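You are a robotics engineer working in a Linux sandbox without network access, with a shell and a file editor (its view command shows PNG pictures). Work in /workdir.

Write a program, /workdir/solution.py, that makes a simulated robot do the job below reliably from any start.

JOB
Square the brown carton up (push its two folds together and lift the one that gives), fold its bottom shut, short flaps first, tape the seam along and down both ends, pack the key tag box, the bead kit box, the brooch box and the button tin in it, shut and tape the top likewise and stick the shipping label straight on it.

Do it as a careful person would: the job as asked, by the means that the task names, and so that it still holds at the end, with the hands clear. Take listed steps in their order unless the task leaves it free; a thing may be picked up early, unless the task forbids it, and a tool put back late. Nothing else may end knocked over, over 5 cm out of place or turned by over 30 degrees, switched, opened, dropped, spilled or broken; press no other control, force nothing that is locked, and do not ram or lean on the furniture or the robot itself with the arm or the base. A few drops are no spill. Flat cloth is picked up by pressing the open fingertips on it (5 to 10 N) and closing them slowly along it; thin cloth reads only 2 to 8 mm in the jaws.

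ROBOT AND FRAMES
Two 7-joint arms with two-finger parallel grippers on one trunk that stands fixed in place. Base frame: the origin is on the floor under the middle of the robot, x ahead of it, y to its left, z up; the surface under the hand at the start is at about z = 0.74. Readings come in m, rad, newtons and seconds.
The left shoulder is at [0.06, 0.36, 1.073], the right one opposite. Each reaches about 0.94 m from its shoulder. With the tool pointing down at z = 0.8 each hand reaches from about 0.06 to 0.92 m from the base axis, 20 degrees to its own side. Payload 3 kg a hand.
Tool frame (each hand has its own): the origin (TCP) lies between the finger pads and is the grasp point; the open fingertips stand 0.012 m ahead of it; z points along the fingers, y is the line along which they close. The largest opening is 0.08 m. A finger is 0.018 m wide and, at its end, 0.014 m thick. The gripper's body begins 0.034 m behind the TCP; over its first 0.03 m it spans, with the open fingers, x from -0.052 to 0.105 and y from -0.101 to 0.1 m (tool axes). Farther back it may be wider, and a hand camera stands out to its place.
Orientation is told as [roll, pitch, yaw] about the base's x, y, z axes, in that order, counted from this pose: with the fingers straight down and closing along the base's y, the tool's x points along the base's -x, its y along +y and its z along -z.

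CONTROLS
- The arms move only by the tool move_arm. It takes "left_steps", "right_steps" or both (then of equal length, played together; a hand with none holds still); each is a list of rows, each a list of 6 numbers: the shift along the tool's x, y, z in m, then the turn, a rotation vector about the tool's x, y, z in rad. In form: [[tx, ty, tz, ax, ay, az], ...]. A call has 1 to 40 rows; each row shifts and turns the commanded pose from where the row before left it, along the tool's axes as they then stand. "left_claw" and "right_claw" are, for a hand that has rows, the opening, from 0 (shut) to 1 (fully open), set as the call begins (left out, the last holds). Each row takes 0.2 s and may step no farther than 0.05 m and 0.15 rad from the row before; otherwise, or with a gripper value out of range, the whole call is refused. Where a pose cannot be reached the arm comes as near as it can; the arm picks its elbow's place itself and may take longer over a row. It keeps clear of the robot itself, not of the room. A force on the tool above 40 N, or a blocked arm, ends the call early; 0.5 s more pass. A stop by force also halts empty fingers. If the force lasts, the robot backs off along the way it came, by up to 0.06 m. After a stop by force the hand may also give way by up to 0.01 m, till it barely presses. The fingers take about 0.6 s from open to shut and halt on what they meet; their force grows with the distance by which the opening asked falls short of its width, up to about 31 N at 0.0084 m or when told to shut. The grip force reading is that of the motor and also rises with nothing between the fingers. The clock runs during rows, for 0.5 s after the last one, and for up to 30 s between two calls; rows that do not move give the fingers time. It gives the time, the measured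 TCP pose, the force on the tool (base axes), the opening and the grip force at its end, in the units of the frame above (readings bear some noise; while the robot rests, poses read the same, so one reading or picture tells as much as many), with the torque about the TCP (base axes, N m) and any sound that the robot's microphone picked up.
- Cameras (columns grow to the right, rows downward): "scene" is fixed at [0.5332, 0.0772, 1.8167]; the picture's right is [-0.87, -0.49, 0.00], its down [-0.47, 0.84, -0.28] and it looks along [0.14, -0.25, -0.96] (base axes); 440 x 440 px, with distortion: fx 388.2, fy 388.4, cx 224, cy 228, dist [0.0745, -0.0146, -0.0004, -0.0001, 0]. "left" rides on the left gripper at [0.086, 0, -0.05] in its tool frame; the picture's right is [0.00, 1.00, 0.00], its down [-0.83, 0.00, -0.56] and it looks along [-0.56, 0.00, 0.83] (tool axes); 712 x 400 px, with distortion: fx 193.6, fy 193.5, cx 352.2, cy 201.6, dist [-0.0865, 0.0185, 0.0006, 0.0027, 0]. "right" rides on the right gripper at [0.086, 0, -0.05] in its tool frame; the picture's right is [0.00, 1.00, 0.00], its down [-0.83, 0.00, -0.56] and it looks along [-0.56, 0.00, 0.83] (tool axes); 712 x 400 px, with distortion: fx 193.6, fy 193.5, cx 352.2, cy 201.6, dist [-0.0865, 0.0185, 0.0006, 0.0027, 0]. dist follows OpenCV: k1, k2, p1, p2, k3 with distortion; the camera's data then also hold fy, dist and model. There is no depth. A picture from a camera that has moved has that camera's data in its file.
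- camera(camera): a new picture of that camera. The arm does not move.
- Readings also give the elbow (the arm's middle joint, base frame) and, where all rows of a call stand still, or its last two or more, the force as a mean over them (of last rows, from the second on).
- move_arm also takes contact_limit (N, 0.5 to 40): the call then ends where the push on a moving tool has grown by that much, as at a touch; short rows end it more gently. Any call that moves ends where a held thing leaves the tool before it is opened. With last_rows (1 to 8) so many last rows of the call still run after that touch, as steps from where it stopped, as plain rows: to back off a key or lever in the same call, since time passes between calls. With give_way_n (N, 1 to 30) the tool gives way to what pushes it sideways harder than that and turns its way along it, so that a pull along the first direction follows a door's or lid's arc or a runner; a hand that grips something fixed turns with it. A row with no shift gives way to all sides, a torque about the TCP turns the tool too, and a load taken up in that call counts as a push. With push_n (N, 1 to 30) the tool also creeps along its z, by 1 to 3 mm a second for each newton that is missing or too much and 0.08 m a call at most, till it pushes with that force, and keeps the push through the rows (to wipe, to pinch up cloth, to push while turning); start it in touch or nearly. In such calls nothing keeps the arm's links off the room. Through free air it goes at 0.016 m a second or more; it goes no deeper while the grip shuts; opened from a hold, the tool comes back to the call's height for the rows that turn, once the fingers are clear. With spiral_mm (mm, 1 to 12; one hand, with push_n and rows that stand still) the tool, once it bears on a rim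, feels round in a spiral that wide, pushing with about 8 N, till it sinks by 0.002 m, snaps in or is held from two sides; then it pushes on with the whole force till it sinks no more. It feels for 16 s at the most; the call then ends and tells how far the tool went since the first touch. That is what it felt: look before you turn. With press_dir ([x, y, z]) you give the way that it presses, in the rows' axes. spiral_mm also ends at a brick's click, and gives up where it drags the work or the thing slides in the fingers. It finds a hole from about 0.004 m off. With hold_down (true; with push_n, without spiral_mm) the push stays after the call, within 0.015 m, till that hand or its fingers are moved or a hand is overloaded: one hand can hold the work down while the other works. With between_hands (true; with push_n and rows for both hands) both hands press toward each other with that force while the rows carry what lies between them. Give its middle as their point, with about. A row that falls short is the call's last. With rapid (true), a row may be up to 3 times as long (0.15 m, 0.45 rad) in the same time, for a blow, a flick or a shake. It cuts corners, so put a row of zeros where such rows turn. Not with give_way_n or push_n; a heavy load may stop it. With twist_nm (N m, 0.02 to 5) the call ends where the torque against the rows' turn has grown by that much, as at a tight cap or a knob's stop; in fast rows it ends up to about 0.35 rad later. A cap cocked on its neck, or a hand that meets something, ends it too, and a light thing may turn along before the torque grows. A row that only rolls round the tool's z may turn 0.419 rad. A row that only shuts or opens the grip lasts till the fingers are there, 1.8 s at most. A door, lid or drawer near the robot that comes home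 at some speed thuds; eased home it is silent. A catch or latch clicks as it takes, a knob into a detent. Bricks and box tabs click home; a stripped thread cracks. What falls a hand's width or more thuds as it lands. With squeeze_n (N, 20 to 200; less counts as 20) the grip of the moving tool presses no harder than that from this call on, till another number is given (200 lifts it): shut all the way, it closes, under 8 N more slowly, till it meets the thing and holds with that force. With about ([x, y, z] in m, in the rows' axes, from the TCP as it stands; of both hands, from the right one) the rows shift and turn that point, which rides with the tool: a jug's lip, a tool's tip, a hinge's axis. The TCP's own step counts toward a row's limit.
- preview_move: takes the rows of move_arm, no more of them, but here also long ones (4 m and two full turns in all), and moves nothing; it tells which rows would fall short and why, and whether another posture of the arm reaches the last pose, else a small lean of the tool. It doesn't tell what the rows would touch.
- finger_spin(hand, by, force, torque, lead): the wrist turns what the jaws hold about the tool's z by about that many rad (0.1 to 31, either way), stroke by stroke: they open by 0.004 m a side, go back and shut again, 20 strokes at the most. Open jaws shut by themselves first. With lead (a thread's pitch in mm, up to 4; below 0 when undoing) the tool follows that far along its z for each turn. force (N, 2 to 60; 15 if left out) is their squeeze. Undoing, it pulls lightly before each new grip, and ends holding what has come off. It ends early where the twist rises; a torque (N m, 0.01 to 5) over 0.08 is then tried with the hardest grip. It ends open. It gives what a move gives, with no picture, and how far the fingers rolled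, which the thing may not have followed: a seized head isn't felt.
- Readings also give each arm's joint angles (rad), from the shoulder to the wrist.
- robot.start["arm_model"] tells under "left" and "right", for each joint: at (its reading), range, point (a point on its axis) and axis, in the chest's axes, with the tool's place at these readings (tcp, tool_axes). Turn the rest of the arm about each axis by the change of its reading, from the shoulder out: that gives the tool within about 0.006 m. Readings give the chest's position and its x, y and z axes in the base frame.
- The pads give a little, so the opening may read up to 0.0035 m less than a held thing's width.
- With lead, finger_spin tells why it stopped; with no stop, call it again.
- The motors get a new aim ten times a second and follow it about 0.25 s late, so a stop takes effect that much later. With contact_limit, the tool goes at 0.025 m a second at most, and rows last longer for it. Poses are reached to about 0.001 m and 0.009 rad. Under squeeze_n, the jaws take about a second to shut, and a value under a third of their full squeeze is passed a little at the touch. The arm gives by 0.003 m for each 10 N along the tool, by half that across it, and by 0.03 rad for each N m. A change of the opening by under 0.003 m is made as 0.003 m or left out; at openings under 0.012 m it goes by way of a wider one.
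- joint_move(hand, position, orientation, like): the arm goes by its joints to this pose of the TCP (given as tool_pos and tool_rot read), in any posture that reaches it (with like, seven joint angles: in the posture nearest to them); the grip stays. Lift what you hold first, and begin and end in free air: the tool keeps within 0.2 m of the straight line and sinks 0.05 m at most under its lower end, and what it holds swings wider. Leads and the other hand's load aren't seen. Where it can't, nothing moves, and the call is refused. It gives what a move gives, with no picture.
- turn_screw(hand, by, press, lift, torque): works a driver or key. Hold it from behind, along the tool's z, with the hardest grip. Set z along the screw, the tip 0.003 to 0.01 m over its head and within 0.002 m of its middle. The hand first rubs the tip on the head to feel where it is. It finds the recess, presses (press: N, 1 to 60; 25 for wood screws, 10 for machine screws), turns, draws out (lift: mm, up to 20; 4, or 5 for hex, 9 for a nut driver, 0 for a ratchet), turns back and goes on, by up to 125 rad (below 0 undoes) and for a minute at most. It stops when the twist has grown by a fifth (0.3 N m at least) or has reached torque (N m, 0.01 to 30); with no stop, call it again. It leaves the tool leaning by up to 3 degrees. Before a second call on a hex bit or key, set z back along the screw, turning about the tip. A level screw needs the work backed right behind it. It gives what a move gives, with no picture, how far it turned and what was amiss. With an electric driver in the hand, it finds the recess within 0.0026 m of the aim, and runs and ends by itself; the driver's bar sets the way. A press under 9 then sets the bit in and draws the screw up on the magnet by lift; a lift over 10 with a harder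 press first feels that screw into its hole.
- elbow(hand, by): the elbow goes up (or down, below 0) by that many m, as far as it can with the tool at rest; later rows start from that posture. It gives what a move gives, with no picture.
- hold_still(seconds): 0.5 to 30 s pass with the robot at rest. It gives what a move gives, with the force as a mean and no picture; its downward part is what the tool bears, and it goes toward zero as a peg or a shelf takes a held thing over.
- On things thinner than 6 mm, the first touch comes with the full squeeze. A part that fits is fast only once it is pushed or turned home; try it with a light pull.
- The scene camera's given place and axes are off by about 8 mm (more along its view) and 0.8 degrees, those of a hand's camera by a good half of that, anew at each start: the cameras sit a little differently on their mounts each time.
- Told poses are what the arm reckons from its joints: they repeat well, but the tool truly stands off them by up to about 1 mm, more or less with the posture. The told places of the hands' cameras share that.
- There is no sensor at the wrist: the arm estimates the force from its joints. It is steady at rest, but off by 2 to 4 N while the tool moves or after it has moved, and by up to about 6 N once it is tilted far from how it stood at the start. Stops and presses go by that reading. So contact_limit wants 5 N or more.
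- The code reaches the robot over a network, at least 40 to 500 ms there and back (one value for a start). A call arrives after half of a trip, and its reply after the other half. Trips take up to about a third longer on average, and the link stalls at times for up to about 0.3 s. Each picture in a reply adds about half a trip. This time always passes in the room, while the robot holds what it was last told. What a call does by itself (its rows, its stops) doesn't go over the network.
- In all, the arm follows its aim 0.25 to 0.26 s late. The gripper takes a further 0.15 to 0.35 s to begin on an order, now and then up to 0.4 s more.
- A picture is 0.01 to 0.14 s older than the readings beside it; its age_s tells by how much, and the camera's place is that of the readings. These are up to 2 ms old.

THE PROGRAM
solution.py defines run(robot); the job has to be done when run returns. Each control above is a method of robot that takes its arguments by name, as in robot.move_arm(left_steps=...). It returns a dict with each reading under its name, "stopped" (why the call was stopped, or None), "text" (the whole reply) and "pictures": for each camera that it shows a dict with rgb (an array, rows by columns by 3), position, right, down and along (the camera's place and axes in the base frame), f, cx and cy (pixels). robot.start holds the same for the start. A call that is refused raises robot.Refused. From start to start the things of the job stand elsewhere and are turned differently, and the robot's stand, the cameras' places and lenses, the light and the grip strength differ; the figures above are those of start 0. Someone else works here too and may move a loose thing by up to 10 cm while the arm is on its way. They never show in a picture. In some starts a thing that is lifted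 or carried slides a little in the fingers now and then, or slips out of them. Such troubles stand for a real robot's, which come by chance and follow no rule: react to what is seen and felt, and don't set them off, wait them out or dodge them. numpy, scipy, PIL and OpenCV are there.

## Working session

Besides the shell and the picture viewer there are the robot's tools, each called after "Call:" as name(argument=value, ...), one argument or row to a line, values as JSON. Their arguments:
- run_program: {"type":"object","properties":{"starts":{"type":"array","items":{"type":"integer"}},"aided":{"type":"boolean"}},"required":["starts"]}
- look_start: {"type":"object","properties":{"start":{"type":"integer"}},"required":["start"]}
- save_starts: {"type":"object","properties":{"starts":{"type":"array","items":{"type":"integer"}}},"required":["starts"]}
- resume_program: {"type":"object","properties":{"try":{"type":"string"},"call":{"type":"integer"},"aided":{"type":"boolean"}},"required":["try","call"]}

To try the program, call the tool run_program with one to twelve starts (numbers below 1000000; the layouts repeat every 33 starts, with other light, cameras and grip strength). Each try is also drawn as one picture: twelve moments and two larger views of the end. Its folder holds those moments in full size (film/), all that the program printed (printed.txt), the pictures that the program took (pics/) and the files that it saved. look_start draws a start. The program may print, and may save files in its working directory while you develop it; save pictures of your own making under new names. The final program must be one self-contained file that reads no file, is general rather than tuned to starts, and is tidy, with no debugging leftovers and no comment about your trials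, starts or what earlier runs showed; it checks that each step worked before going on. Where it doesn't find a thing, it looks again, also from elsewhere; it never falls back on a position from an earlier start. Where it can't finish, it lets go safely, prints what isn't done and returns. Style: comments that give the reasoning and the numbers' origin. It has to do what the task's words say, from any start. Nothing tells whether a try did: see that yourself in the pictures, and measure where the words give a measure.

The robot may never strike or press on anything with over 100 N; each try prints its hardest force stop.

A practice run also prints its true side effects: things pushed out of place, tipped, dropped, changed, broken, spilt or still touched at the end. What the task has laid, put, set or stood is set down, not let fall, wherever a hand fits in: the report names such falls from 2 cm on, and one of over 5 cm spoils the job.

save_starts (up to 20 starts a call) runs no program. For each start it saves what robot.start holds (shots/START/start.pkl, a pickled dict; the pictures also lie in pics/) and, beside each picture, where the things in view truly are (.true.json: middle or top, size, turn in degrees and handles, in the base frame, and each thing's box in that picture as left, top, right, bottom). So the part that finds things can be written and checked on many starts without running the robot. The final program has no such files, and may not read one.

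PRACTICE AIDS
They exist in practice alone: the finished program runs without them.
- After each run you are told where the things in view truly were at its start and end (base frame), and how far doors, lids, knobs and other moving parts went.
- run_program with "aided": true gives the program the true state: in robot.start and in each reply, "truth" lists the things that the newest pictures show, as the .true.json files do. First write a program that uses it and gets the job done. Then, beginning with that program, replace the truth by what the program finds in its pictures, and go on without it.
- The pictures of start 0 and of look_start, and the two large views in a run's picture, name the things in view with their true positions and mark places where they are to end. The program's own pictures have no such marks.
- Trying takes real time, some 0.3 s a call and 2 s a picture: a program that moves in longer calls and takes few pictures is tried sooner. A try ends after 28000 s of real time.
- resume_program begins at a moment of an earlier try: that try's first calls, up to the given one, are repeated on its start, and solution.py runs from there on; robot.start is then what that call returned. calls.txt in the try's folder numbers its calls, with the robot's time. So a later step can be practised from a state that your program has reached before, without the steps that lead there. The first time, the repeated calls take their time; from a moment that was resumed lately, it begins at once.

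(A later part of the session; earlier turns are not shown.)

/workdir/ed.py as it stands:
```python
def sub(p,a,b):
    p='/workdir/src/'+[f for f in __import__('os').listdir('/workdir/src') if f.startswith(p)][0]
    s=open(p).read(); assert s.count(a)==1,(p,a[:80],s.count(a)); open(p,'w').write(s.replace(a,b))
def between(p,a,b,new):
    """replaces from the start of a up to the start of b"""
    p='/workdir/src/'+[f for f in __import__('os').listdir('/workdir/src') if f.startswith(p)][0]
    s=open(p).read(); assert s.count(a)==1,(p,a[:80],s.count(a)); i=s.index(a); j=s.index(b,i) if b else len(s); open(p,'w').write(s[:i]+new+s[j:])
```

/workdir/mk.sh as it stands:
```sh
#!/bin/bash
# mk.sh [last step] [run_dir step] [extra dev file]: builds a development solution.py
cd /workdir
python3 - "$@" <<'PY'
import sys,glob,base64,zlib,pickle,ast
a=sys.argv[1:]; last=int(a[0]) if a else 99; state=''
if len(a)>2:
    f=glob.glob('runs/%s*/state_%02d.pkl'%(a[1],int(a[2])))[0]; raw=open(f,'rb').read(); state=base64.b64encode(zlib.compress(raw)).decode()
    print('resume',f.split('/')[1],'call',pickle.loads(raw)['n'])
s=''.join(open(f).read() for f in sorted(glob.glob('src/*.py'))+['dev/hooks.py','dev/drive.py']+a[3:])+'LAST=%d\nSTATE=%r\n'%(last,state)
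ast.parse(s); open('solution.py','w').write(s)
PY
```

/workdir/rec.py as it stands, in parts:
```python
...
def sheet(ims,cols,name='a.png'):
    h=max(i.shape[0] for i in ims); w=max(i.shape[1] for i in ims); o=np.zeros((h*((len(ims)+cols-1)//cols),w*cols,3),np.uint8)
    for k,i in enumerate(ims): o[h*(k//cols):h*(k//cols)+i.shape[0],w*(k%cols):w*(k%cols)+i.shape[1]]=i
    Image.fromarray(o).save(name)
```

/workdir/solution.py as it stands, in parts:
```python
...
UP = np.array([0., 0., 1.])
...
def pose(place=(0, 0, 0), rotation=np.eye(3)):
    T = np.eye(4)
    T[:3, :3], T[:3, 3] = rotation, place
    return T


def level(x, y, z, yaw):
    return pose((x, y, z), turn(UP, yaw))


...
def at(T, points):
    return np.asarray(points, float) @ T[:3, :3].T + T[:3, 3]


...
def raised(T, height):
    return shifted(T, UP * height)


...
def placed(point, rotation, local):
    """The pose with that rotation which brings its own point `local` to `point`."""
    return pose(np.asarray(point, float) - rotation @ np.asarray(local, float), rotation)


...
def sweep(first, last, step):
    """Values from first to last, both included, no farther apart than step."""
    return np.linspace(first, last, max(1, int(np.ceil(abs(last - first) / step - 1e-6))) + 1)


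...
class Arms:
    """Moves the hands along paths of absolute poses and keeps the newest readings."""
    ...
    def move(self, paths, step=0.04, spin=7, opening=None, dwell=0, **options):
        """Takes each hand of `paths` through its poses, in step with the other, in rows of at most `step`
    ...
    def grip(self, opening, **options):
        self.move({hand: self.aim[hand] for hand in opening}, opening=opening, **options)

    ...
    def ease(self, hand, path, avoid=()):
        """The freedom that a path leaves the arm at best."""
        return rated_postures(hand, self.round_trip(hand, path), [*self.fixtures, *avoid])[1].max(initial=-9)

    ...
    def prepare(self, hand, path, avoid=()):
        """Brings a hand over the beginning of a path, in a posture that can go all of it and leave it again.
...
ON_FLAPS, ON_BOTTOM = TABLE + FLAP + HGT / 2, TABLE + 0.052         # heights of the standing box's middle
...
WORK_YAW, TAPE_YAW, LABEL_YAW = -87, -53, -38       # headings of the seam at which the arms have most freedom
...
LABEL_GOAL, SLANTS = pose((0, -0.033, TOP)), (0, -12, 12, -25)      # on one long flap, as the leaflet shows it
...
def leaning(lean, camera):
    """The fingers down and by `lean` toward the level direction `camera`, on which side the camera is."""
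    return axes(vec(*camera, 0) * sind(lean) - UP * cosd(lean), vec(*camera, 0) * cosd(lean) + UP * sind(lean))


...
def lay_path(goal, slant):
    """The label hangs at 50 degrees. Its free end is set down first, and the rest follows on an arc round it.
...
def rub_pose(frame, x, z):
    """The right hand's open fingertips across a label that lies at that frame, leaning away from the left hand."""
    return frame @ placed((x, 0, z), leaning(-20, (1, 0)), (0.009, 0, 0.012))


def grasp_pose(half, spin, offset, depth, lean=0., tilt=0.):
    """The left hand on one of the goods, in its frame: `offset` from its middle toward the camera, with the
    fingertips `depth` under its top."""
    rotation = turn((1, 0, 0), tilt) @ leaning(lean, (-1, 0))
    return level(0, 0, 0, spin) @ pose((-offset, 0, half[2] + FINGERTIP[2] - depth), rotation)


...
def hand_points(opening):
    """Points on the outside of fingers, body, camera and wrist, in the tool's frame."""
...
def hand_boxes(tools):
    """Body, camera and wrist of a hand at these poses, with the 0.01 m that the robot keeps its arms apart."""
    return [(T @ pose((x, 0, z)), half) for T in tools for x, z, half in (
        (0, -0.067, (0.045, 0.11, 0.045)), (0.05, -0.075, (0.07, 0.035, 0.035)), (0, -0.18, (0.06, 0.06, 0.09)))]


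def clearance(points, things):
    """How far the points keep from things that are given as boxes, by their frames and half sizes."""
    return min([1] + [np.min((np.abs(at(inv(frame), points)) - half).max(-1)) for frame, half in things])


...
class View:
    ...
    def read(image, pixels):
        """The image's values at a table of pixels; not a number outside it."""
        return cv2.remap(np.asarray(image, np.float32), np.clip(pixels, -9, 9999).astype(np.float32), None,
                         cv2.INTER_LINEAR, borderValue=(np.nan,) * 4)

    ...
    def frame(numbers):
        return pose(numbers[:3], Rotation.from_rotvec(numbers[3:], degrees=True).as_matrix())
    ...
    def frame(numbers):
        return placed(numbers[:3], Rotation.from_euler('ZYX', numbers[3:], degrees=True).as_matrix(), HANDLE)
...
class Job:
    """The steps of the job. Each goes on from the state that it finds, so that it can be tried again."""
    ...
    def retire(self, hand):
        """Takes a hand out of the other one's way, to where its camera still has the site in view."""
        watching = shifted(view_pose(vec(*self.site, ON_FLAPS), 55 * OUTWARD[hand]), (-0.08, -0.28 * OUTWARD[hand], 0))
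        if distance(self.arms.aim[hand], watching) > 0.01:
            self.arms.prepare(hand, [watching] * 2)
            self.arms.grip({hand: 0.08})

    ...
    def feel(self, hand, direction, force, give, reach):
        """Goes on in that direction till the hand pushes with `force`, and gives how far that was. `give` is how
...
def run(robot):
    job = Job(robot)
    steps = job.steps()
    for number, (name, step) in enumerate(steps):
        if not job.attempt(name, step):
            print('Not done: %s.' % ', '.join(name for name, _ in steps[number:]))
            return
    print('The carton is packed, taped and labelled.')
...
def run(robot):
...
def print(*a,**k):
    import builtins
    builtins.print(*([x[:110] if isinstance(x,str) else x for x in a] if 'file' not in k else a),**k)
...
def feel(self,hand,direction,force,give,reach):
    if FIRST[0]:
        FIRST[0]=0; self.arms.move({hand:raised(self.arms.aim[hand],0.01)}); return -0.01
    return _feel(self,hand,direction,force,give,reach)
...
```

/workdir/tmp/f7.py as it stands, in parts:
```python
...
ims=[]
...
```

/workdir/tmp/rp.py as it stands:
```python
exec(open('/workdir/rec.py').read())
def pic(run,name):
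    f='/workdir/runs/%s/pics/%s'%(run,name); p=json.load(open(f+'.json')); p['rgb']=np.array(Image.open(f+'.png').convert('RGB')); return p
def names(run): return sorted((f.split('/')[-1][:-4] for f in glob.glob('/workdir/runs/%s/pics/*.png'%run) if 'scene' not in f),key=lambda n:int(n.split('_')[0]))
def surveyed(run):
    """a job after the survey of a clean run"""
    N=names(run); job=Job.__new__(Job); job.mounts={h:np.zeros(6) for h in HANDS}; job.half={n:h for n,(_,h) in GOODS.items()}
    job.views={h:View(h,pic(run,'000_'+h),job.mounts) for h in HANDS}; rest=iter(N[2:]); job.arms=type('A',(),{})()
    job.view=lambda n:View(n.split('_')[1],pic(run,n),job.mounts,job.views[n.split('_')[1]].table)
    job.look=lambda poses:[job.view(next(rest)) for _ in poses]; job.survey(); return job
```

Call:
resume_program(
  try="144_start116",
  call=1086,
  aided=true,
)

```text
start 116: the program ran to its end; ended at 2583 s after 32 calls; force stops 0; side effects: none; picture: runs/147_start116/film.png
truly, at the start (base frame, m): brown carton middle [0.719, -0.185, 0.742], turned -95.0 degrees; key tag box middle [0.54, -0.035, 0.754], turned 29.0 degrees; brown carton inside top [0.674, -0.181, 0.818], turned -95.0 degrees; bead kit box middle [0.464, 0.138, 0.757], turned 68.0 degrees; brooch box middle [0.554, 0.152, 0.756], turned 80.0 degrees; button tin middle [0.684, 0.034, 0.754], turned -147.0 degrees; shipping label middle [0.657, 0.158, 0.815], turned -63.0 degrees; brown carton front bottom flap middle [0.63, -0.177, 0.742], turned to 0.0 degrees (shut 90.0, open 0.0); brown carton left bottom flap middle [0.637, -0.143, 0.748], turned to 0.0 degrees (shut 90.0, open 0.0); brown carton back bottom flap middle [0.617, -0.327, 0.751], turned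 to 0.0 degrees (shut 90.0, open 0.0); label feeder middle [0.68, 0.17, 0.777], turned -63.0 degrees; brown carton right bottom flap middle [0.618, -0.362, 0.744], turned to -0.0 degrees (shut 90.0, open 0.0); brown carton left wall middle [0.722, -0.15, 0.748], turned to 2.0 degrees (shut 90.0, open 0.0); brown carton back wall middle [0.705, -0.335, 0.751], turned to 178.0 degrees (shut 90.0, open 0.0); brown carton right wall middle [0.702, -0.37, 0.744], turned to 2.0 degrees (shut 90.0, open 0.0); brown carton left top flap middle [0.807, -0.158, 0.748], turned to 0.0 degrees (shut 90.0, open 0.0)
truly, at the end (base frame, m): brown carton middle [0.623, -0.075, 0.792], turned -39.0 degrees; shipping label middle [0.56, -0.166, 0.845], turned -129.0 degrees
truly, parts that move: brown carton front bottom flap turns from 90 (shut) to 0 (open) degrees: 0 at the start, 0 to 0 on the way, 0 at the end; brown carton left bottom flap turns from 90 (shut) to 0 (open) degrees: 0 at the start, 0 to 89.7 on the way, 89.7 at the end; brown carton back bottom flap turns from 90 (shut) to 0 (open) degrees: 0 at the start, 0 to 0 on the way, 0 at the end; brown carton right bottom flap turns from 90 (shut) to 0 (open) degrees: -0 at the start, -0 to -0 on the way, -0 at the end; brown carton left wall turns from 90 (shut) to 0 (open) degrees: 2 at the start, 2 to 89.5 on the way, 89.5 at the end; brown carton back wall turns from 90 (shut) to 0 (open) degrees: 178 at the start, 90.5 to 178 on the way, 90.5 at the end; brown carton right wall turns from 90 (shut) to 0 (open) degrees: 2 at the start, 2 to 89.5 on the way, 89.5 at the end; brown carton left top flap turns from 90 (shut) to 0 (open) degrees: 0 at the start, 0 to 90 on the way, 90 at the end
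```

```bash
cd /workdir; cat runs/147_start116/log.txt | sed 's/ q\[[^]]*\]//g; s/>> hardest.*//'| cut -c1-200 
```

```text
STEP 10 labelling call 1088 t2505 site [0.58 -0.14]
#1089 t2507  R [0.581 -0.323 1.108] F[0.5 0.8 0.2] w0.0800 
#1090 t2513 joint_move R [0.395 -0.57 1.16] F[0.9 -0.5 0.9] w0.0800 
#1091 t2514  R [0.395 -0.57 1.16] F[0.9 -0.5 0.8] w0.0800 
#1092 t2517  L [0.572 0.111 1.101] F[-0.7 -1.9 0.3] w0.0800 
#1093 t2518  L [0.572 0.111 0.952] F[0.5 -0.1 1.4] w0.0800 
  SEE#1094 label at [0.658 0.16 27.141] e 0.6 1.9 0.1 s0.92
#1095 t2521  L [0.572 0.112 0.873] F[1.8 -0.1 0.7] w0.0501 
#1096 t2524  L [0.62 0.137 0.837] F[-1.6 -1.7 -0.2] w0.0502 
#1097 t2526  L [0.624 0.14 0.841] F[3.9 1.4 6.7] w0.0003 
#1098 t2531  L [0.634 0.145 0.962] F[0.4 -0.1 -1.5] w0.0003 
  CHECK#1099 on_feeder False 0.41
#1100 t2536  L [0.551 -0.157 0.937] F[-0.1 -0.5 -1.6] w0.0003 
#1101 t2540  L [0.529 -0.139 0.878] F[2 0.4 7.9] w0.0003 
#1102 t2544  R [0.65 -0.265 1.1] F[1.6 -0.9 0.4] w0.0800 
#1103 t2545  R [0.682 -0.261 0.92] F[0.7 1.1 1] w0.0400 
#1104 t2549  R [0.589 -0.186 0.865] F[0.7 1.3 -0.3] w0.0400 
#1105 t2550  R [0.59 -0.188 0.873] F[4.7 -1.3 -4.7] w0.0400 
#1106 t2552  L [0.526 -0.14 0.877] F[-4.2 1.3 5.6] w0.0122 
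#1107 t2555  L [0.502 -0.117 0.875] F[1.6 0.4 -0.4] w0.0122 
#1108 t2557  L [0.44 -0.066 0.954] F[0.9 1.2 -2.3] w0.0122 
#1109 t2559  L [0.439 -0.066 1.099] F[-0.1 0.8 -2] w0.0122 
#1110 t2564 joint_move L [0.395 0.29 1.16] F[-0.8 2.3 0] w0.0122 
#1111 t2566  L [0.396 0.29 1.16] F[-0.6 2.3 -0.1] w0.0800 
#1112 t2573  R [0.521 -0.132 0.873] F[0.7 0.2 0] w0.0400 
#1113 t2576  R [0.583 -0.322 1.107] F[0.7 0.4 0.6] w0.0400 
#1114 t2578  R [0.583 -0.322 1.107] F[0.9 0.3 0.6] w0.0800 
  SEE#1116 box at [0.575 -0.136 -39.169] skew -2 flaps [85 91 90 93] e -0.0 -0.7 -1.6 s0.76 true z0.792 [90 90 90 90] walls [90 90 90]
  CHECK#1116 find_stuck_label off [0.008 -0.001] -0.1 s0.69
#1117 t2581  R [0.396 -0.571 1.16] F[1.1 1.3 1.1] w0.0800 
#1118 t2582  R [0.396 -0.571 1.16] F[1.1 1 1.6] w0.0800 
DONE t2582
```

```bash
cd /workdir; cat > tmp/e3.py <<'EOF'
exec(open('/workdir/ed.py').read())
between('c',"def rub_pose(","def grasp_pose(",'''def rub_pose(frame, x, z, lean=20):
    """The right hand's open fingertips across a label that lies at that frame. Leaning by 20 degrees, its camera
    clears the box; it takes 30 degrees to stay off the left hand while that holds the label."""
    return frame @ placed((x, 0, z), leaning(-lean, (1, 0)), (0.009, 0, 0.012))


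''')
between('e',"        # The right hand holds the label down while","def run(robot):",'''        # The right hand holds the label down while the left one draws its fingers off, and then presses it all on.
        # The force may be read 4 N too high, and of 14 N enough is left for the glue.
        hold = [rub_pose(goal, x, z, 30) for x, z in ((0.16, 0.06), (0.055, 0.025), (0.039, 0.006))]
        self.arms.prepare('right', hold, hand_boxes(lay[-3:]))
        move({'right': hold[0]}, opening={'right': 0.04})
        move({'right': hold[1:]}, step=0.012)
        height = 0.006 - self.feel('right', -UP, 14, 0.0004, 0.024)
        self.arms.grip({'left': 0.012}, dwell=5)
        move({'left': lay[-2]}, step=0.003)
        move({'left': lay[-1]}, step=0.015)
        self.retire('left')
        presses = [rub_pose(goal, x, z) for x in sweep(0.02, -0.048, 0.018) for z in (0.012, height, height, 0.012)]
        move({'right': [raised(hold[-1], 0.006)] + presses}, step=0.006)


''')
EOF
python3 tmp/e3.py; cat src/*.py > solution.py; cat > tmp/hh.py <<'EOF'
exec(open('/workdir/solution.py').read())
G=level(0,0,0,0)
def solid(T): return [(T@pose((0,0,-0.067)),(0.032,0.1,0.033)),(T@pose((0.03,0,-0.06)),(0.08,0.025,0.015))]
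pts=np.vstack([hand_points(0.04),[(-0.052,y,z) for y in (-0.025,0,0.025) for z in (-0.045,-0.064)]])
for slant in SLANTS:
    L=lay_path(G,slant)[-3]
    print(slant,'old',[round(clearance(at(rub_pose(G,x,z),pts),solid(L)),3) for x,z in ((0.04,0.03),(0.04,0.015),(0.04,0.005))],'new',[round(clearance(at(rub_pose(G,x,z,30),pts),solid(L)),3) for x,z in ((0.055,0.025),(0.047,0.015),(0.039,0.006))], 'lowest non-finger',at(rub_pose(G,0.039,0,30),hand_points(0.04)[16:]).round(3)[np.argsort(at(rub_pose(G,0.039,0,30),hand_points(0.04)[16:])[:,2])[:4]].tolist())
A=Arms.__new__(Arms); A.fixtures=[]
for site in ((0.5,-0.28),(0.66,-0.28),(0.5,0.06),(0.66,0.06),(0.59,-0.15),(0.66,-0.15),(0.6,0)):
    goal=level(*site,ON_BOTTOM,LABEL_YAW)@LABEL_GOAL; av=hand_boxes(lay_path(goal,0)[-3:])
    hold = [rub_pose(goal, x, z, 30) for x, z in ((0.16, 0.06), (0.055, 0.025), (0.039, 0.006))]
    print(site,'old %.2f new %.2f'%(A.ease('right',[rub_pose(goal,0.16,0.06),rub_pose(goal,0.04,0)],av),A.ease('right',hold,av)))
EOF
python3 tmp/hh.py
cat > dev/lab4.py <<'EOF'
_ll=Job.lay_label; FIRST=[1]
def ll(self):
    if FIRST[0]:
        FIRST[0]=0; self.arms.move({'left':lay_path(self.box@LABEL_GOAL,self.slant)[0]},step=0.02); self.arms.grip({'left':0.012}); return
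    return _ll(self)
Job.lay_label=ll; Job.slant=None
EOF
./mk.sh 10 144_start116 10 dev/lab4.py
```

```text
0 old [np.float64(-0.004), np.float64(-0.001), np.float64(0.007)] new [np.float64(0.014), np.float64(0.009), np.float64(0.012)] lowest non-finger [[0.153, -0.025, 0.013], [0.153, 0.0, 0.013], [0.153, 0.025, 0.013], [0.17, 0.025, 0.025]]
-12 old [np.float64(-0.006), np.float64(-0.005), np.float64(0.003)] new [np.float64(0.009), np.float64(0.009), np.float64(0.008)] lowest non-finger [[0.153, -0.025, 0.013], [0.153, 0.0, 0.013], [0.153, 0.025, 0.013], [0.17, 0.025, 0.025]]
12 old [np.float64(-0.006), np.float64(-0.005), np.float64(0.003)] new [np.float64(0.009), np.float64(0.009), np.float64(0.008)] lowest non-finger [[0.153, -0.025, 0.013], [0.153, 0.0, 0.013], [0.153, 0.025, 0.013], [0.17, 0.025, 0.025]]
-25 old [np.float64(-0.008), np.float64(-0.007), np.float64(0.001)] new [np.float64(0.006), np.float64(0.009), np.float64(0.005)] lowest non-finger [[0.153, -0.025, 0.013], [0.153, 0.0, 0.013], [0.153, 0.025, 0.013], [0.17, 0.025, 0.025]]
(0.5, -0.28) old 0.12 new 0.26
(0.66, -0.28) old 0.09 new -3.59
(0.5, 0.06) old 0.29 new 0.35
(0.66, 0.06) old -0.45 new -4.24
(0.59, -0.15) old 0.16 new 0.27
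(0.66, -0.15) old 0.13 new -0.05
(0.6, 0) old 0.20 new 0.29
resume 144_start116 call 1086
```

```bash
cd /workdir; cat src/*.py > solution.py; cat > tmp/hh.py <<'EOF'
exec(open('/workdir/solution.py').read())
A=Arms.__new__(Arms); A.fixtures=[]
for site in ((0.5,-0.28),(0.66,-0.28),(0.5,0.06),(0.66,0.06),(0.59,-0.15),(0.62,-0.15),(0.66,-0.15),(0.6,0),(0.62,-0.26),(0.64,-0.05)):
    goal=level(*site,ON_BOTTOM,LABEL_YAW)@LABEL_GOAL; av=hand_boxes(lay_path(goal,0)[-3:]); o=''
    for x0 in (0.16,0.12,0.09):
        hold = [rub_pose(goal, x, z, 30) for x, z in ((x0, 0.05), (0.055, 0.025), (0.039, 0.006))]
        o+=' %.2f/%.2f'%(A.ease('right',hold,av),A.ease('right',hold))
    print(site,'old %.2f new'%(A.ease('right',[rub_pose(goal,0.16,0.06),rub_pose(goal,0.04,0)],av)),o)
EOF
python3 tmp/hh.py; grep -h "STEP 10" runs/1[23]*/log.txt | head -0; for f in runs/1[234]*/log.txt; do grep -A400 "STEP 10" $f | grep -m1 "SEE.*box at" >/dev/null && echo $f $(grep -A400 "STEP 10" $f | grep "SEE.*box at" | tail -1 | cut -c1-50); done
```

```text
(0.5, -0.28) old 0.12 new  0.26/0.79 0.26/0.80 0.25/0.80
(0.66, -0.28) old 0.09 new  -2.67/-2.67 0.23/0.52 0.23/0.72
(0.5, 0.06) old 0.29 new  0.35/0.88 0.38/0.85 0.36/0.86
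(0.66, 0.06) old -0.45 new  -3.99/-3.99 0.09/0.09 0.27/0.37
(0.59, -0.15) old 0.16 new  0.27/0.81 0.26/0.86 0.28/0.89
(0.62, -0.15) old 0.15 new  0.26/0.64 0.25/0.84 0.27/0.89
(0.66, -0.15) old 0.13 new  0.04/0.04 0.24/0.57 0.25/0.73
(0.6, 0) old 0.20 new  0.29/0.66 0.31/0.82 0.30/0.90
(0.62, -0.26) old 0.10 new  0.24/0.59 0.24/0.81 0.24/0.89
(0.64, -0.05) old 0.17 new  0.28/0.40 0.27/0.64 0.28/0.77
runs/120_start11/log.txt SEE#980 box at [0.58 -0.138 -38.29] skew -2 flap
runs/121_start10/log.txt SEE#733 box at [0.562 -0.156 -39.414] skew -2 fl
runs/121_start12/log.txt SEE#692 box at [0.58 -0.142 -38.854] skew -2 fla
runs/121_start6/log.txt SEE#789 box at [0.58 -0.138 -39.07] skew -2 flap
runs/129_start14/log.txt SEE#923 box at [0.56 -0.156 -38.746] skew -1 fla
runs/129_start15/log.txt SEE#735 box at [0.58 -0.139 -38.712] skew -1 fla
runs/129_start16/log.txt SEE#844 box at [0.581 -0.137 -38.437] skew -2 fl
runs/129_start17/log.txt SEE#755 box at [0.58 -0.137 -39.399] skew -2 fla
runs/129_start5/log.txt SEE#731 box at [0.621 -0.139 -39.269] skew -2 fl
runs/129_start8/log.txt SEE#760 box at [0.56 -0.178 -39.199] skew -2 fla
runs/130_start13/log.txt SEE#901 box at [0.578 -0.157 -39.238] skew -2 fl
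runs/130_start20/log.txt SEE#783 box at [0.581 -0.14 -38.43] skew -2 flap
runs/130_start25/log.txt SEE#778 box at [0.62 -0.177 -39.19] skew -2 flap
runs/130_start26/log.txt SEE#797 box at [0.58 -0.156 -39.142] skew -2 fla
runs/130_start29/log.txt SEE#754 box at [0.581 -0.137 -39.57] skew -2 fla
runs/130_start31/log.txt SEE#813 box at [0.579 -0.14 -38.176] skew -2 fla
runs/130_start32/log.txt SEE#751 box at [0.582 -0.137 -40.078] skew -3 fl
runs/130_start4/log.txt SEE#860 box at [0.58 -0.14 -38.688] skew -2 flap
runs/131_start31/log.txt SEE#800 box at [0.581 -0.138 -39.22] skew -3 fla
runs/132_start31/log.txt SEE#799 box at [0.581 -0.14 -39.284] skew -3 fla
runs/133_start19/log.txt SEE#1216 box at [0.52 -0.193 -39.481] skew -2 fl
runs/133_start23/log.txt SEE#736 box at [0.58 -0.137 -39.498] skew -2 fla
runs/133_start27/log.txt SEE#1087 box at [0.581 -0.139 -38.493] skew -2 f
runs/133_start28/log.txt SEE#795 box at [0.619 -0.141 -39.132] skew -2 fl
runs/133_start30/log.txt SEE#768 box at [0.575 -0.138 -39.302] skew -2 fl
runs/133_start31/log.txt SEE#760 box at [0.577 -0.141 -38.577] skew -2 fl
runs/142_start108/log.txt SEE#796 box at [0.58 -0.139 -38.802] skew -2 fla
runs/145_start116/log.txt SEE#1144 box at [0.578 -0.14 -39.137] skew -2 fl
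runs/146_start116/log.txt SEE#1119 box at [0.579 -0.139 -38.861] skew -2 f
runs/147_start116/log.txt SEE#1116 box at [0.575 -0.136 -39.169] skew -2 f
```

```bash
cd /workdir; python3 - <<'EOF'
exec(open('/workdir/ed.py').read())
sub('e',"((0.16, 0.06), (0.055, 0.025), (0.039, 0.006))","((0.1, 0.05), (0.055, 0.025), (0.039, 0.006))")
EOF
./mk.sh 10 144_start116 10 dev/lab4.py
```

```text
resume 144_start116 call 1086
```

Call:
resume_program(
  try="144_start116",
  call=1086,
  aided=true,
)

```text
start 116: the program ran to its end; ended at 2715 s after 93 calls; force stops 0; side effects: order label is still touched; picture: runs/148_start116/film.png
truly, at the start (base frame, m): brown carton middle [0.719, -0.185, 0.742], turned -95.0 degrees; key tag box middle [0.54, -0.035, 0.754], turned 29.0 degrees; brown carton inside top [0.674, -0.181, 0.818], turned -95.0 degrees; bead kit box middle [0.464, 0.138, 0.757], turned 68.0 degrees; brooch box middle [0.554, 0.152, 0.756], turned 80.0 degrees; button tin middle [0.684, 0.034, 0.754], turned -147.0 degrees; shipping label middle [0.657, 0.158, 0.815], turned -63.0 degrees; brown carton front bottom flap middle [0.63, -0.177, 0.742], turned to 0.0 degrees (shut 90.0, open 0.0); brown carton left bottom flap middle [0.637, -0.143, 0.748], turned to 0.0 degrees (shut 90.0, open 0.0); brown carton back bottom flap middle [0.617, -0.327, 0.751], turned to 0.0 degrees (shut 90.0, open 0.0); label feeder middle [0.68, 0.17, 0.777], turned -63.0 degrees; brown carton right bottom flap middle [0.618, -0.362, 0.744], turned to -0.0 degrees (shut 90.0, open 0.0); brown carton left wall middle [0.722, -0.15, 0.748], turned to 2.0 degrees (shut 90.0, open 0.0); brown carton back wall middle [0.705, -0.335,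 0.751], turned to 178.0 degrees (shut 90.0, open 0.0); brown carton right wall middle [0.702, -0.37, 0.744], turned to 2.0 degrees (shut 90.0, open 0.0); brown carton left top flap middle [0.807, -0.158, 0.748], turned to 0.0 degrees (shut 90.0, open 0.0)
truly, at the end (base frame, m): brown carton middle [0.629, -0.078, 0.792], turned -39.0 degrees; shipping label middle [0.464, -0.604, 1.09], turned -57.0 degrees
truly, parts that move: brown carton front bottom flap turns from 90 (shut) to 0 (open) degrees: 0 at the start, 0 to 0 on the way, 0 at the end; brown carton left bottom flap turns from 90 (shut) to 0 (open) degrees: 0 at the start, 0 to 89.7 on the way, 89.7 at the end; brown carton back bottom flap turns from 90 (shut) to 0 (open) degrees: 0 at the start, 0 to 0 on the way, 0 at the end; brown carton right bottom flap turns from 90 (shut) to 0 (open) degrees: -0 at the start, -0 to -0 on the way, -0 at the end; brown carton left wall turns from 90 (shut) to 0 (open) degrees: 2 at the start, 2 to 89.5 on the way, 89.5 at the end; brown carton back wall turns from 90 (shut) to 0 (open) degrees: 178 at the start, 90.5 to 178 on the way, 90.5 at the end; brown carton right wall turns from 90 (shut) to 0 (open) degrees: 2 at the start, 2 to 89.5 on the way, 89.5 at the end; brown carton left top flap turns from 90 (shut) to 0 (open) degrees: 0 at the start, 0 to 90 on the way, 90 at the end
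Trouble in labelling: the label is not on the box
Trouble in labelling: the label is not on the box
GAVE UP labelling Trouble('the label is not on the box')
```

```bash
cd /workdir; cat runs/148_start116/log.txt | sed 's/ q\[[^]]*\]//g; s/>> hardest.*//'| cut -c1-200 
```

```text
STEP 10 labelling call 1088 t2505 site [0.58 -0.14]
#1089 t2507  R [0.581 -0.323 1.108] F[0.3 0.8 0.3] w0.0800 
#1090 t2513 joint_move R [0.395 -0.57 1.16] F[1.5 0 1.2] w0.0800 
#1091 t2514  R [0.395 -0.57 1.16] F[1.3 -0.2 1.2] w0.0800 
#1092 t2517  L [0.571 0.111 1.1] F[-0.8 -0.3 0.2] w0.0800 
#1093 t2518  L [0.571 0.11 0.953] F[-0.1 0.5 0.6] w0.0800 
  SEE#1094 label at [0.658 0.159 27.096] e 0.6 1.3 0.1 s0.92
#1095 t2522  L [0.571 0.112 0.873] F[1.5 0.8 -1.2] w0.0501 
#1096 t2525  L [0.62 0.137 0.838] F[-1 -1.6 -1.2] w0.0503 
#1097 t2527  L [0.621 0.138 0.838] F[1.4 -0.7 -0.1] w0.0004 
#1098 t2533  L [0.634 0.144 0.962] F[1.2 -0.4 -2.3] w0.0004 
  CHECK#1099 on_feeder False 0.42
#1100 t2537  L [0.55 -0.157 0.987] F[-1.2 2.1 -0.4] w0.0004 
#1101 t2538  L [0.55 -0.157 0.987] F[-1 2.3 -0.3] w0.0123 
#1102 t2540  L [0.55 -0.157 1.1] F[-1 -0.9 -2.3] w0.0123 
#1103 t2544 joint_move L [0.395 0.29 1.16] F[1.4 1 2.8] w0.0123 
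#1104 t2546  L [0.395 0.29 1.16] F[1.2 0.9 2.8] w0.0800 
#1105 t2548  R [0.582 -0.322 1.107] F[0.5 0.8 0.9] w0.0800 
#1106 t2549  R [0.582 -0.322 1.107] F[1 0.5 -0.1] w0.0800 
  SEE#1108 box at [0.582 -0.139 -38.948] skew -3 flaps [86 91 93 89] e 0.3 -0.5 -2.1 s0.55 true z0.792 [90 nan 90 90] walls [90 90 90]
  CHECK#1108 find_stuck_label NONE s0.00
#1109 t2553  R [0.396 -0.569 1.16] F[0 0 1.8] w0.0800 
#1110 t2555  R [0.395 -0.57 1.161] F[0.5 0 1.1] w0.0800 
FAILED labelling Trouble('the label is not on the box') stick_label:2065 < watched:2285
  TRUTH#1111  carton [0.629, -0.078, 0.792] yaw -39.0 tilt 90
#1112 t2556  L [0.395 0.29 1.161] F[-0.1 1.1 -0.9] w0.0800 
#1113 t2562 joint_move L [0.477 0.011 1.106] F[0.3 -0.2 -1.9] w0.0800 
#1114 t2565  R [0.582 -0.323 1.107] F[0.7 1 0.9] w0.0800 
#1115 t2567  L [0.477 0.011 1.106] F[-0.2 0.3 -1.1] w0.0800 R [0.582 -0.322 1.107] F[0.3 0.9 1.4] w0.0800 
  SEE#1117 box at [0.583 -0.138 -39.163] skew -3 flaps [86 93 95 91] e 1.1 0.1 -2.3 s0.67 true z0.792 [90 90 90 90] walls [90 90 90]
#1118 t2571  R [0.396 -0.569 1.16] F[1 1.8 1.1] w0.0800 
#1119 t2573  R [0.394 -0.57 1.161] F[0.3 0.8 1.6] w0.0800 
#1120 t2576  L [0.55 -0.158 1.1] F[-0.5 -0.2 -0.2] w0.0800 
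#1121 t2578  L [0.55 -0.158 1.1] F[-0.7 0.8 -1] w0.0000 
#1122 t2581  L [0.55 -0.157 0.938] F[0 0.1 -1.6] w0.0000 
#1123 t2585  L [0.528 -0.139 0.874] F[-0.1 1.6 0.7] w0.0000 
#1124 t2588  R [0.629 -0.227 1.099] F[1.4 0.1 0.7] w0.0800 
#1125 t2590  R [0.638 -0.226 0.911] F[1.8 0.3 0.9] w0.0400 
#1126 t2592  R [0.59 -0.188 0.867] F[1.3 0.1 0.6] w0.0400 
#1127 t2594  R [0.59 -0.188 0.867] F[1.4 0.4 0.5] w0.0400 
#1128 t2595  R [0.59 -0.188 0.863] F[0.3 0.3 1.2] w0.0400 
#1129 t2596  R [0.59 -0.188 0.859] F[0.5 0.2 1.6] w0.0400 
#1130 t2598  R [0.59 -0.188 0.859] F[-2.3 -0.5 11.3] w0.0402 
#1131 t2599  R [0.59 -0.188 0.859] F[-2.9 -1 13.9] w0.0402 
#1132 t2602  L [0.527 -0.139 0.875] F[1.1 1.3 -0.8] w0.0120 
#1133 t2605  L [0.501 -0.116 0.876] F[0.9 -0.2 -0.6] w0.0120 
#1134 t2607  L [0.439 -0.066 0.956] F[1.5 -0.9 -2.7] w0.0120 
#1135 t2612  L [0.395 0.291 1.16] F[0.5 -1.1 -0.5] w0.0120 
#1136 t2614  L [0.395 0.291 1.16] F[-0.7 -0.5 -1.6] w0.0800 
#1137 t2622  R [0.548 -0.152 0.868] F[0.5 0.2 0.9] w0.0400 
#1138 t2628  R [0.522 -0.131 0.872] F[2.6 0.5 0.6] w0.0400 
#1139 t2632  R [0.582 -0.322 1.107] F[0.3 0.1 0.6] w0.0400 
#1140 t2633  R [0.583 -0.323 1.107] F[1.1 0.9 0.6] w0.0800 
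  SEE#1142 box at [0.582 -0.139 -38.861] skew -2 flaps [86 90 92 91] e 0.4 -0.8 -1.6 s0.81 true z0.792 [90 90 90 90] walls [90 90 90]
  CHECK#1142 find_stuck_label NONE s0.10
#1143 t2636  R [0.395 -0.571 1.16] F[1.8 0.6 -0.1] w0.0800 
#1144 t2637  R [0.395 -0.57 1.161] F[1.2 0.6 0.1] w0.0800 
FAILED labelling Trouble('the label is not on the box') stick_label:2065 < watched:2285
  TRUTH#1145  carton [0.629, -0.078, 0.792] yaw -39.0 tilt 90
#1146 t2639  L [0.394 0.291 1.16] F[0.8 0.8 -0.4] w0.0800 
#1147 t2642 joint_move L [0.477 0.012 1.106] F[1.2 0.2 0.8] w0.0800 
#1148 t2644  R [0.582 -0.323 1.107] F[1.2 0 1.3] w0.0800 
#1149 t2645  L [0.477 0.011 1.106] F[-0.2 0.9 0.4] w0.0800 R [0.582 -0.323 1.107] F[0.8 -0.1 0.9] w0.0800 
  SEE#1151 box at [0.582 -0.138 -39.117] skew -3 flaps [87 93 93 92] e 0.9 -0.1 -1.8 s0.75 true z0.792 [90 90 90 90] walls [90 90 90]
#1152 t2649  R [0.394 -0.57 1.161] F[1.5 0.9 2.1] w0.0800 
#1153 t2650  R [0.394 -0.57 1.161] F[1.7 0.9 2.1] w0.0800 
#1154 t2653  L [0.549 -0.158 1.1] F[-1.5 1.5 -2] w0.0800 
#1155 t2655  L [0.549 -0.157 1.1] F[-1.3 0.9 -3] w0.0000 
#1156 t2657  L [0.549 -0.157 0.937] F[-0.7 0.6 0.3] w0.0000 
#1157 t2661  L [0.526 -0.139 0.875] F[0.2 0 -1.3] w0.0000 
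#1158 t2665  R [0.629 -0.227 1.1] F[2.2 1.3 1.2] w0.0800 
#1159 t2667  R [0.638 -0.227 0.911] F[2.3 -0.5 -0.1] w0.0400 
#1160 t2669  R [0.591 -0.188 0.867] F[2 0.1 -0.2] w0.0400 
#1161 t2670  R [0.591 -0.188 0.867] F[2 0.1 -0.4] w0.0400 
#1162 t2672  R [0.591 -0.188 0.863] F[2.3 0.1 0.3] w0.0400 
#1163 t2673  R [0.591 -0.188 0.861] F[1.5 -0.1 3.6] w0.0399 
#1164 t2674  R [0.591 -0.188 0.859] F[0.3 -0.4 10.5] w0.0398 
#1165 t2676  R [0.591 -0.188 0.859] F[0 -0.5 12.3] w0.0399 
#1166 t2678  L [0.527 -0.138 0.875] F[-0.8 -0.8 -0.4] w0.0120 
#1167 t2681  L [0.5 -0.117 0.876] F[0.8 -0.7 -0.5] w0.0120 
#1168 t2683  L [0.438 -0.065 0.955] F[1.6 0.5 -1.6] w0.0120 
#1169 t2688  L [0.395 0.291 1.16] F[1.5 -0.3 -0.7] w0.0120 
#1170 t2690  L [0.395 0.291 1.16] F[2.3 0.4 -1] w0.0800 
#1171 t2699  R [0.548 -0.153 0.868] F[2.1 0.6 -0.3] w0.0400 
#1172 t2704  R [0.522 -0.132 0.873] F[3.2 -0.1 -0.4] w0.0400 
#1173 t2708  R [0.583 -0.322 1.108] F[1.9 0.4 0.3] w0.0400 
#1174 t2710  R [0.583 -0.322 1.108] F[1.6 0.1 0.3] w0.0800 
  SEE#1176 box at [0.582 -0.139 -38.874] skew -2 flaps [86 90 91 90] e 0.4 -0.6 -1.6 s0.80 true z0.792 [90 90 90 90] walls [90 90 90]
  CHECK#1176 find_stuck_label NONE s0.11
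#1177 t2713  R [0.394 -0.571 1.161] F[1.4 1.3 1] w0.0800 
#1178 t2714  R [0.394 -0.57 1.161] F[0.6 0.7 1.9] w0.0800 
FAILED labelling Trouble('the label is not on the box') stick_label:2065 < watched:2285
  TRUTH#1179  carton [0.629, -0.078, 0.792] yaw -39.0 tilt 90
GAVE UP
```

```bash
cd /workdir; cat > tmp/v148.py <<'EOF'
exec(open('/workdir/tmp/rp.py').read())
from PIL import ImageDraw
run=sys.argv[1]; N=names(run); ims=[]
for n in N[int(sys.argv[2]):][:9]:
    p=pic(run,n); im=Image.fromarray(p['rgb']); ImageDraw.Draw(im).text((4,4),n,fill=(255,255,0)); ims.append(np.array(im))
sheet(ims,3,'/workdir/tmp/o.png')
EOF
python3 tmp/v148.py 148_start116 -11
```

```text
(no output)
```

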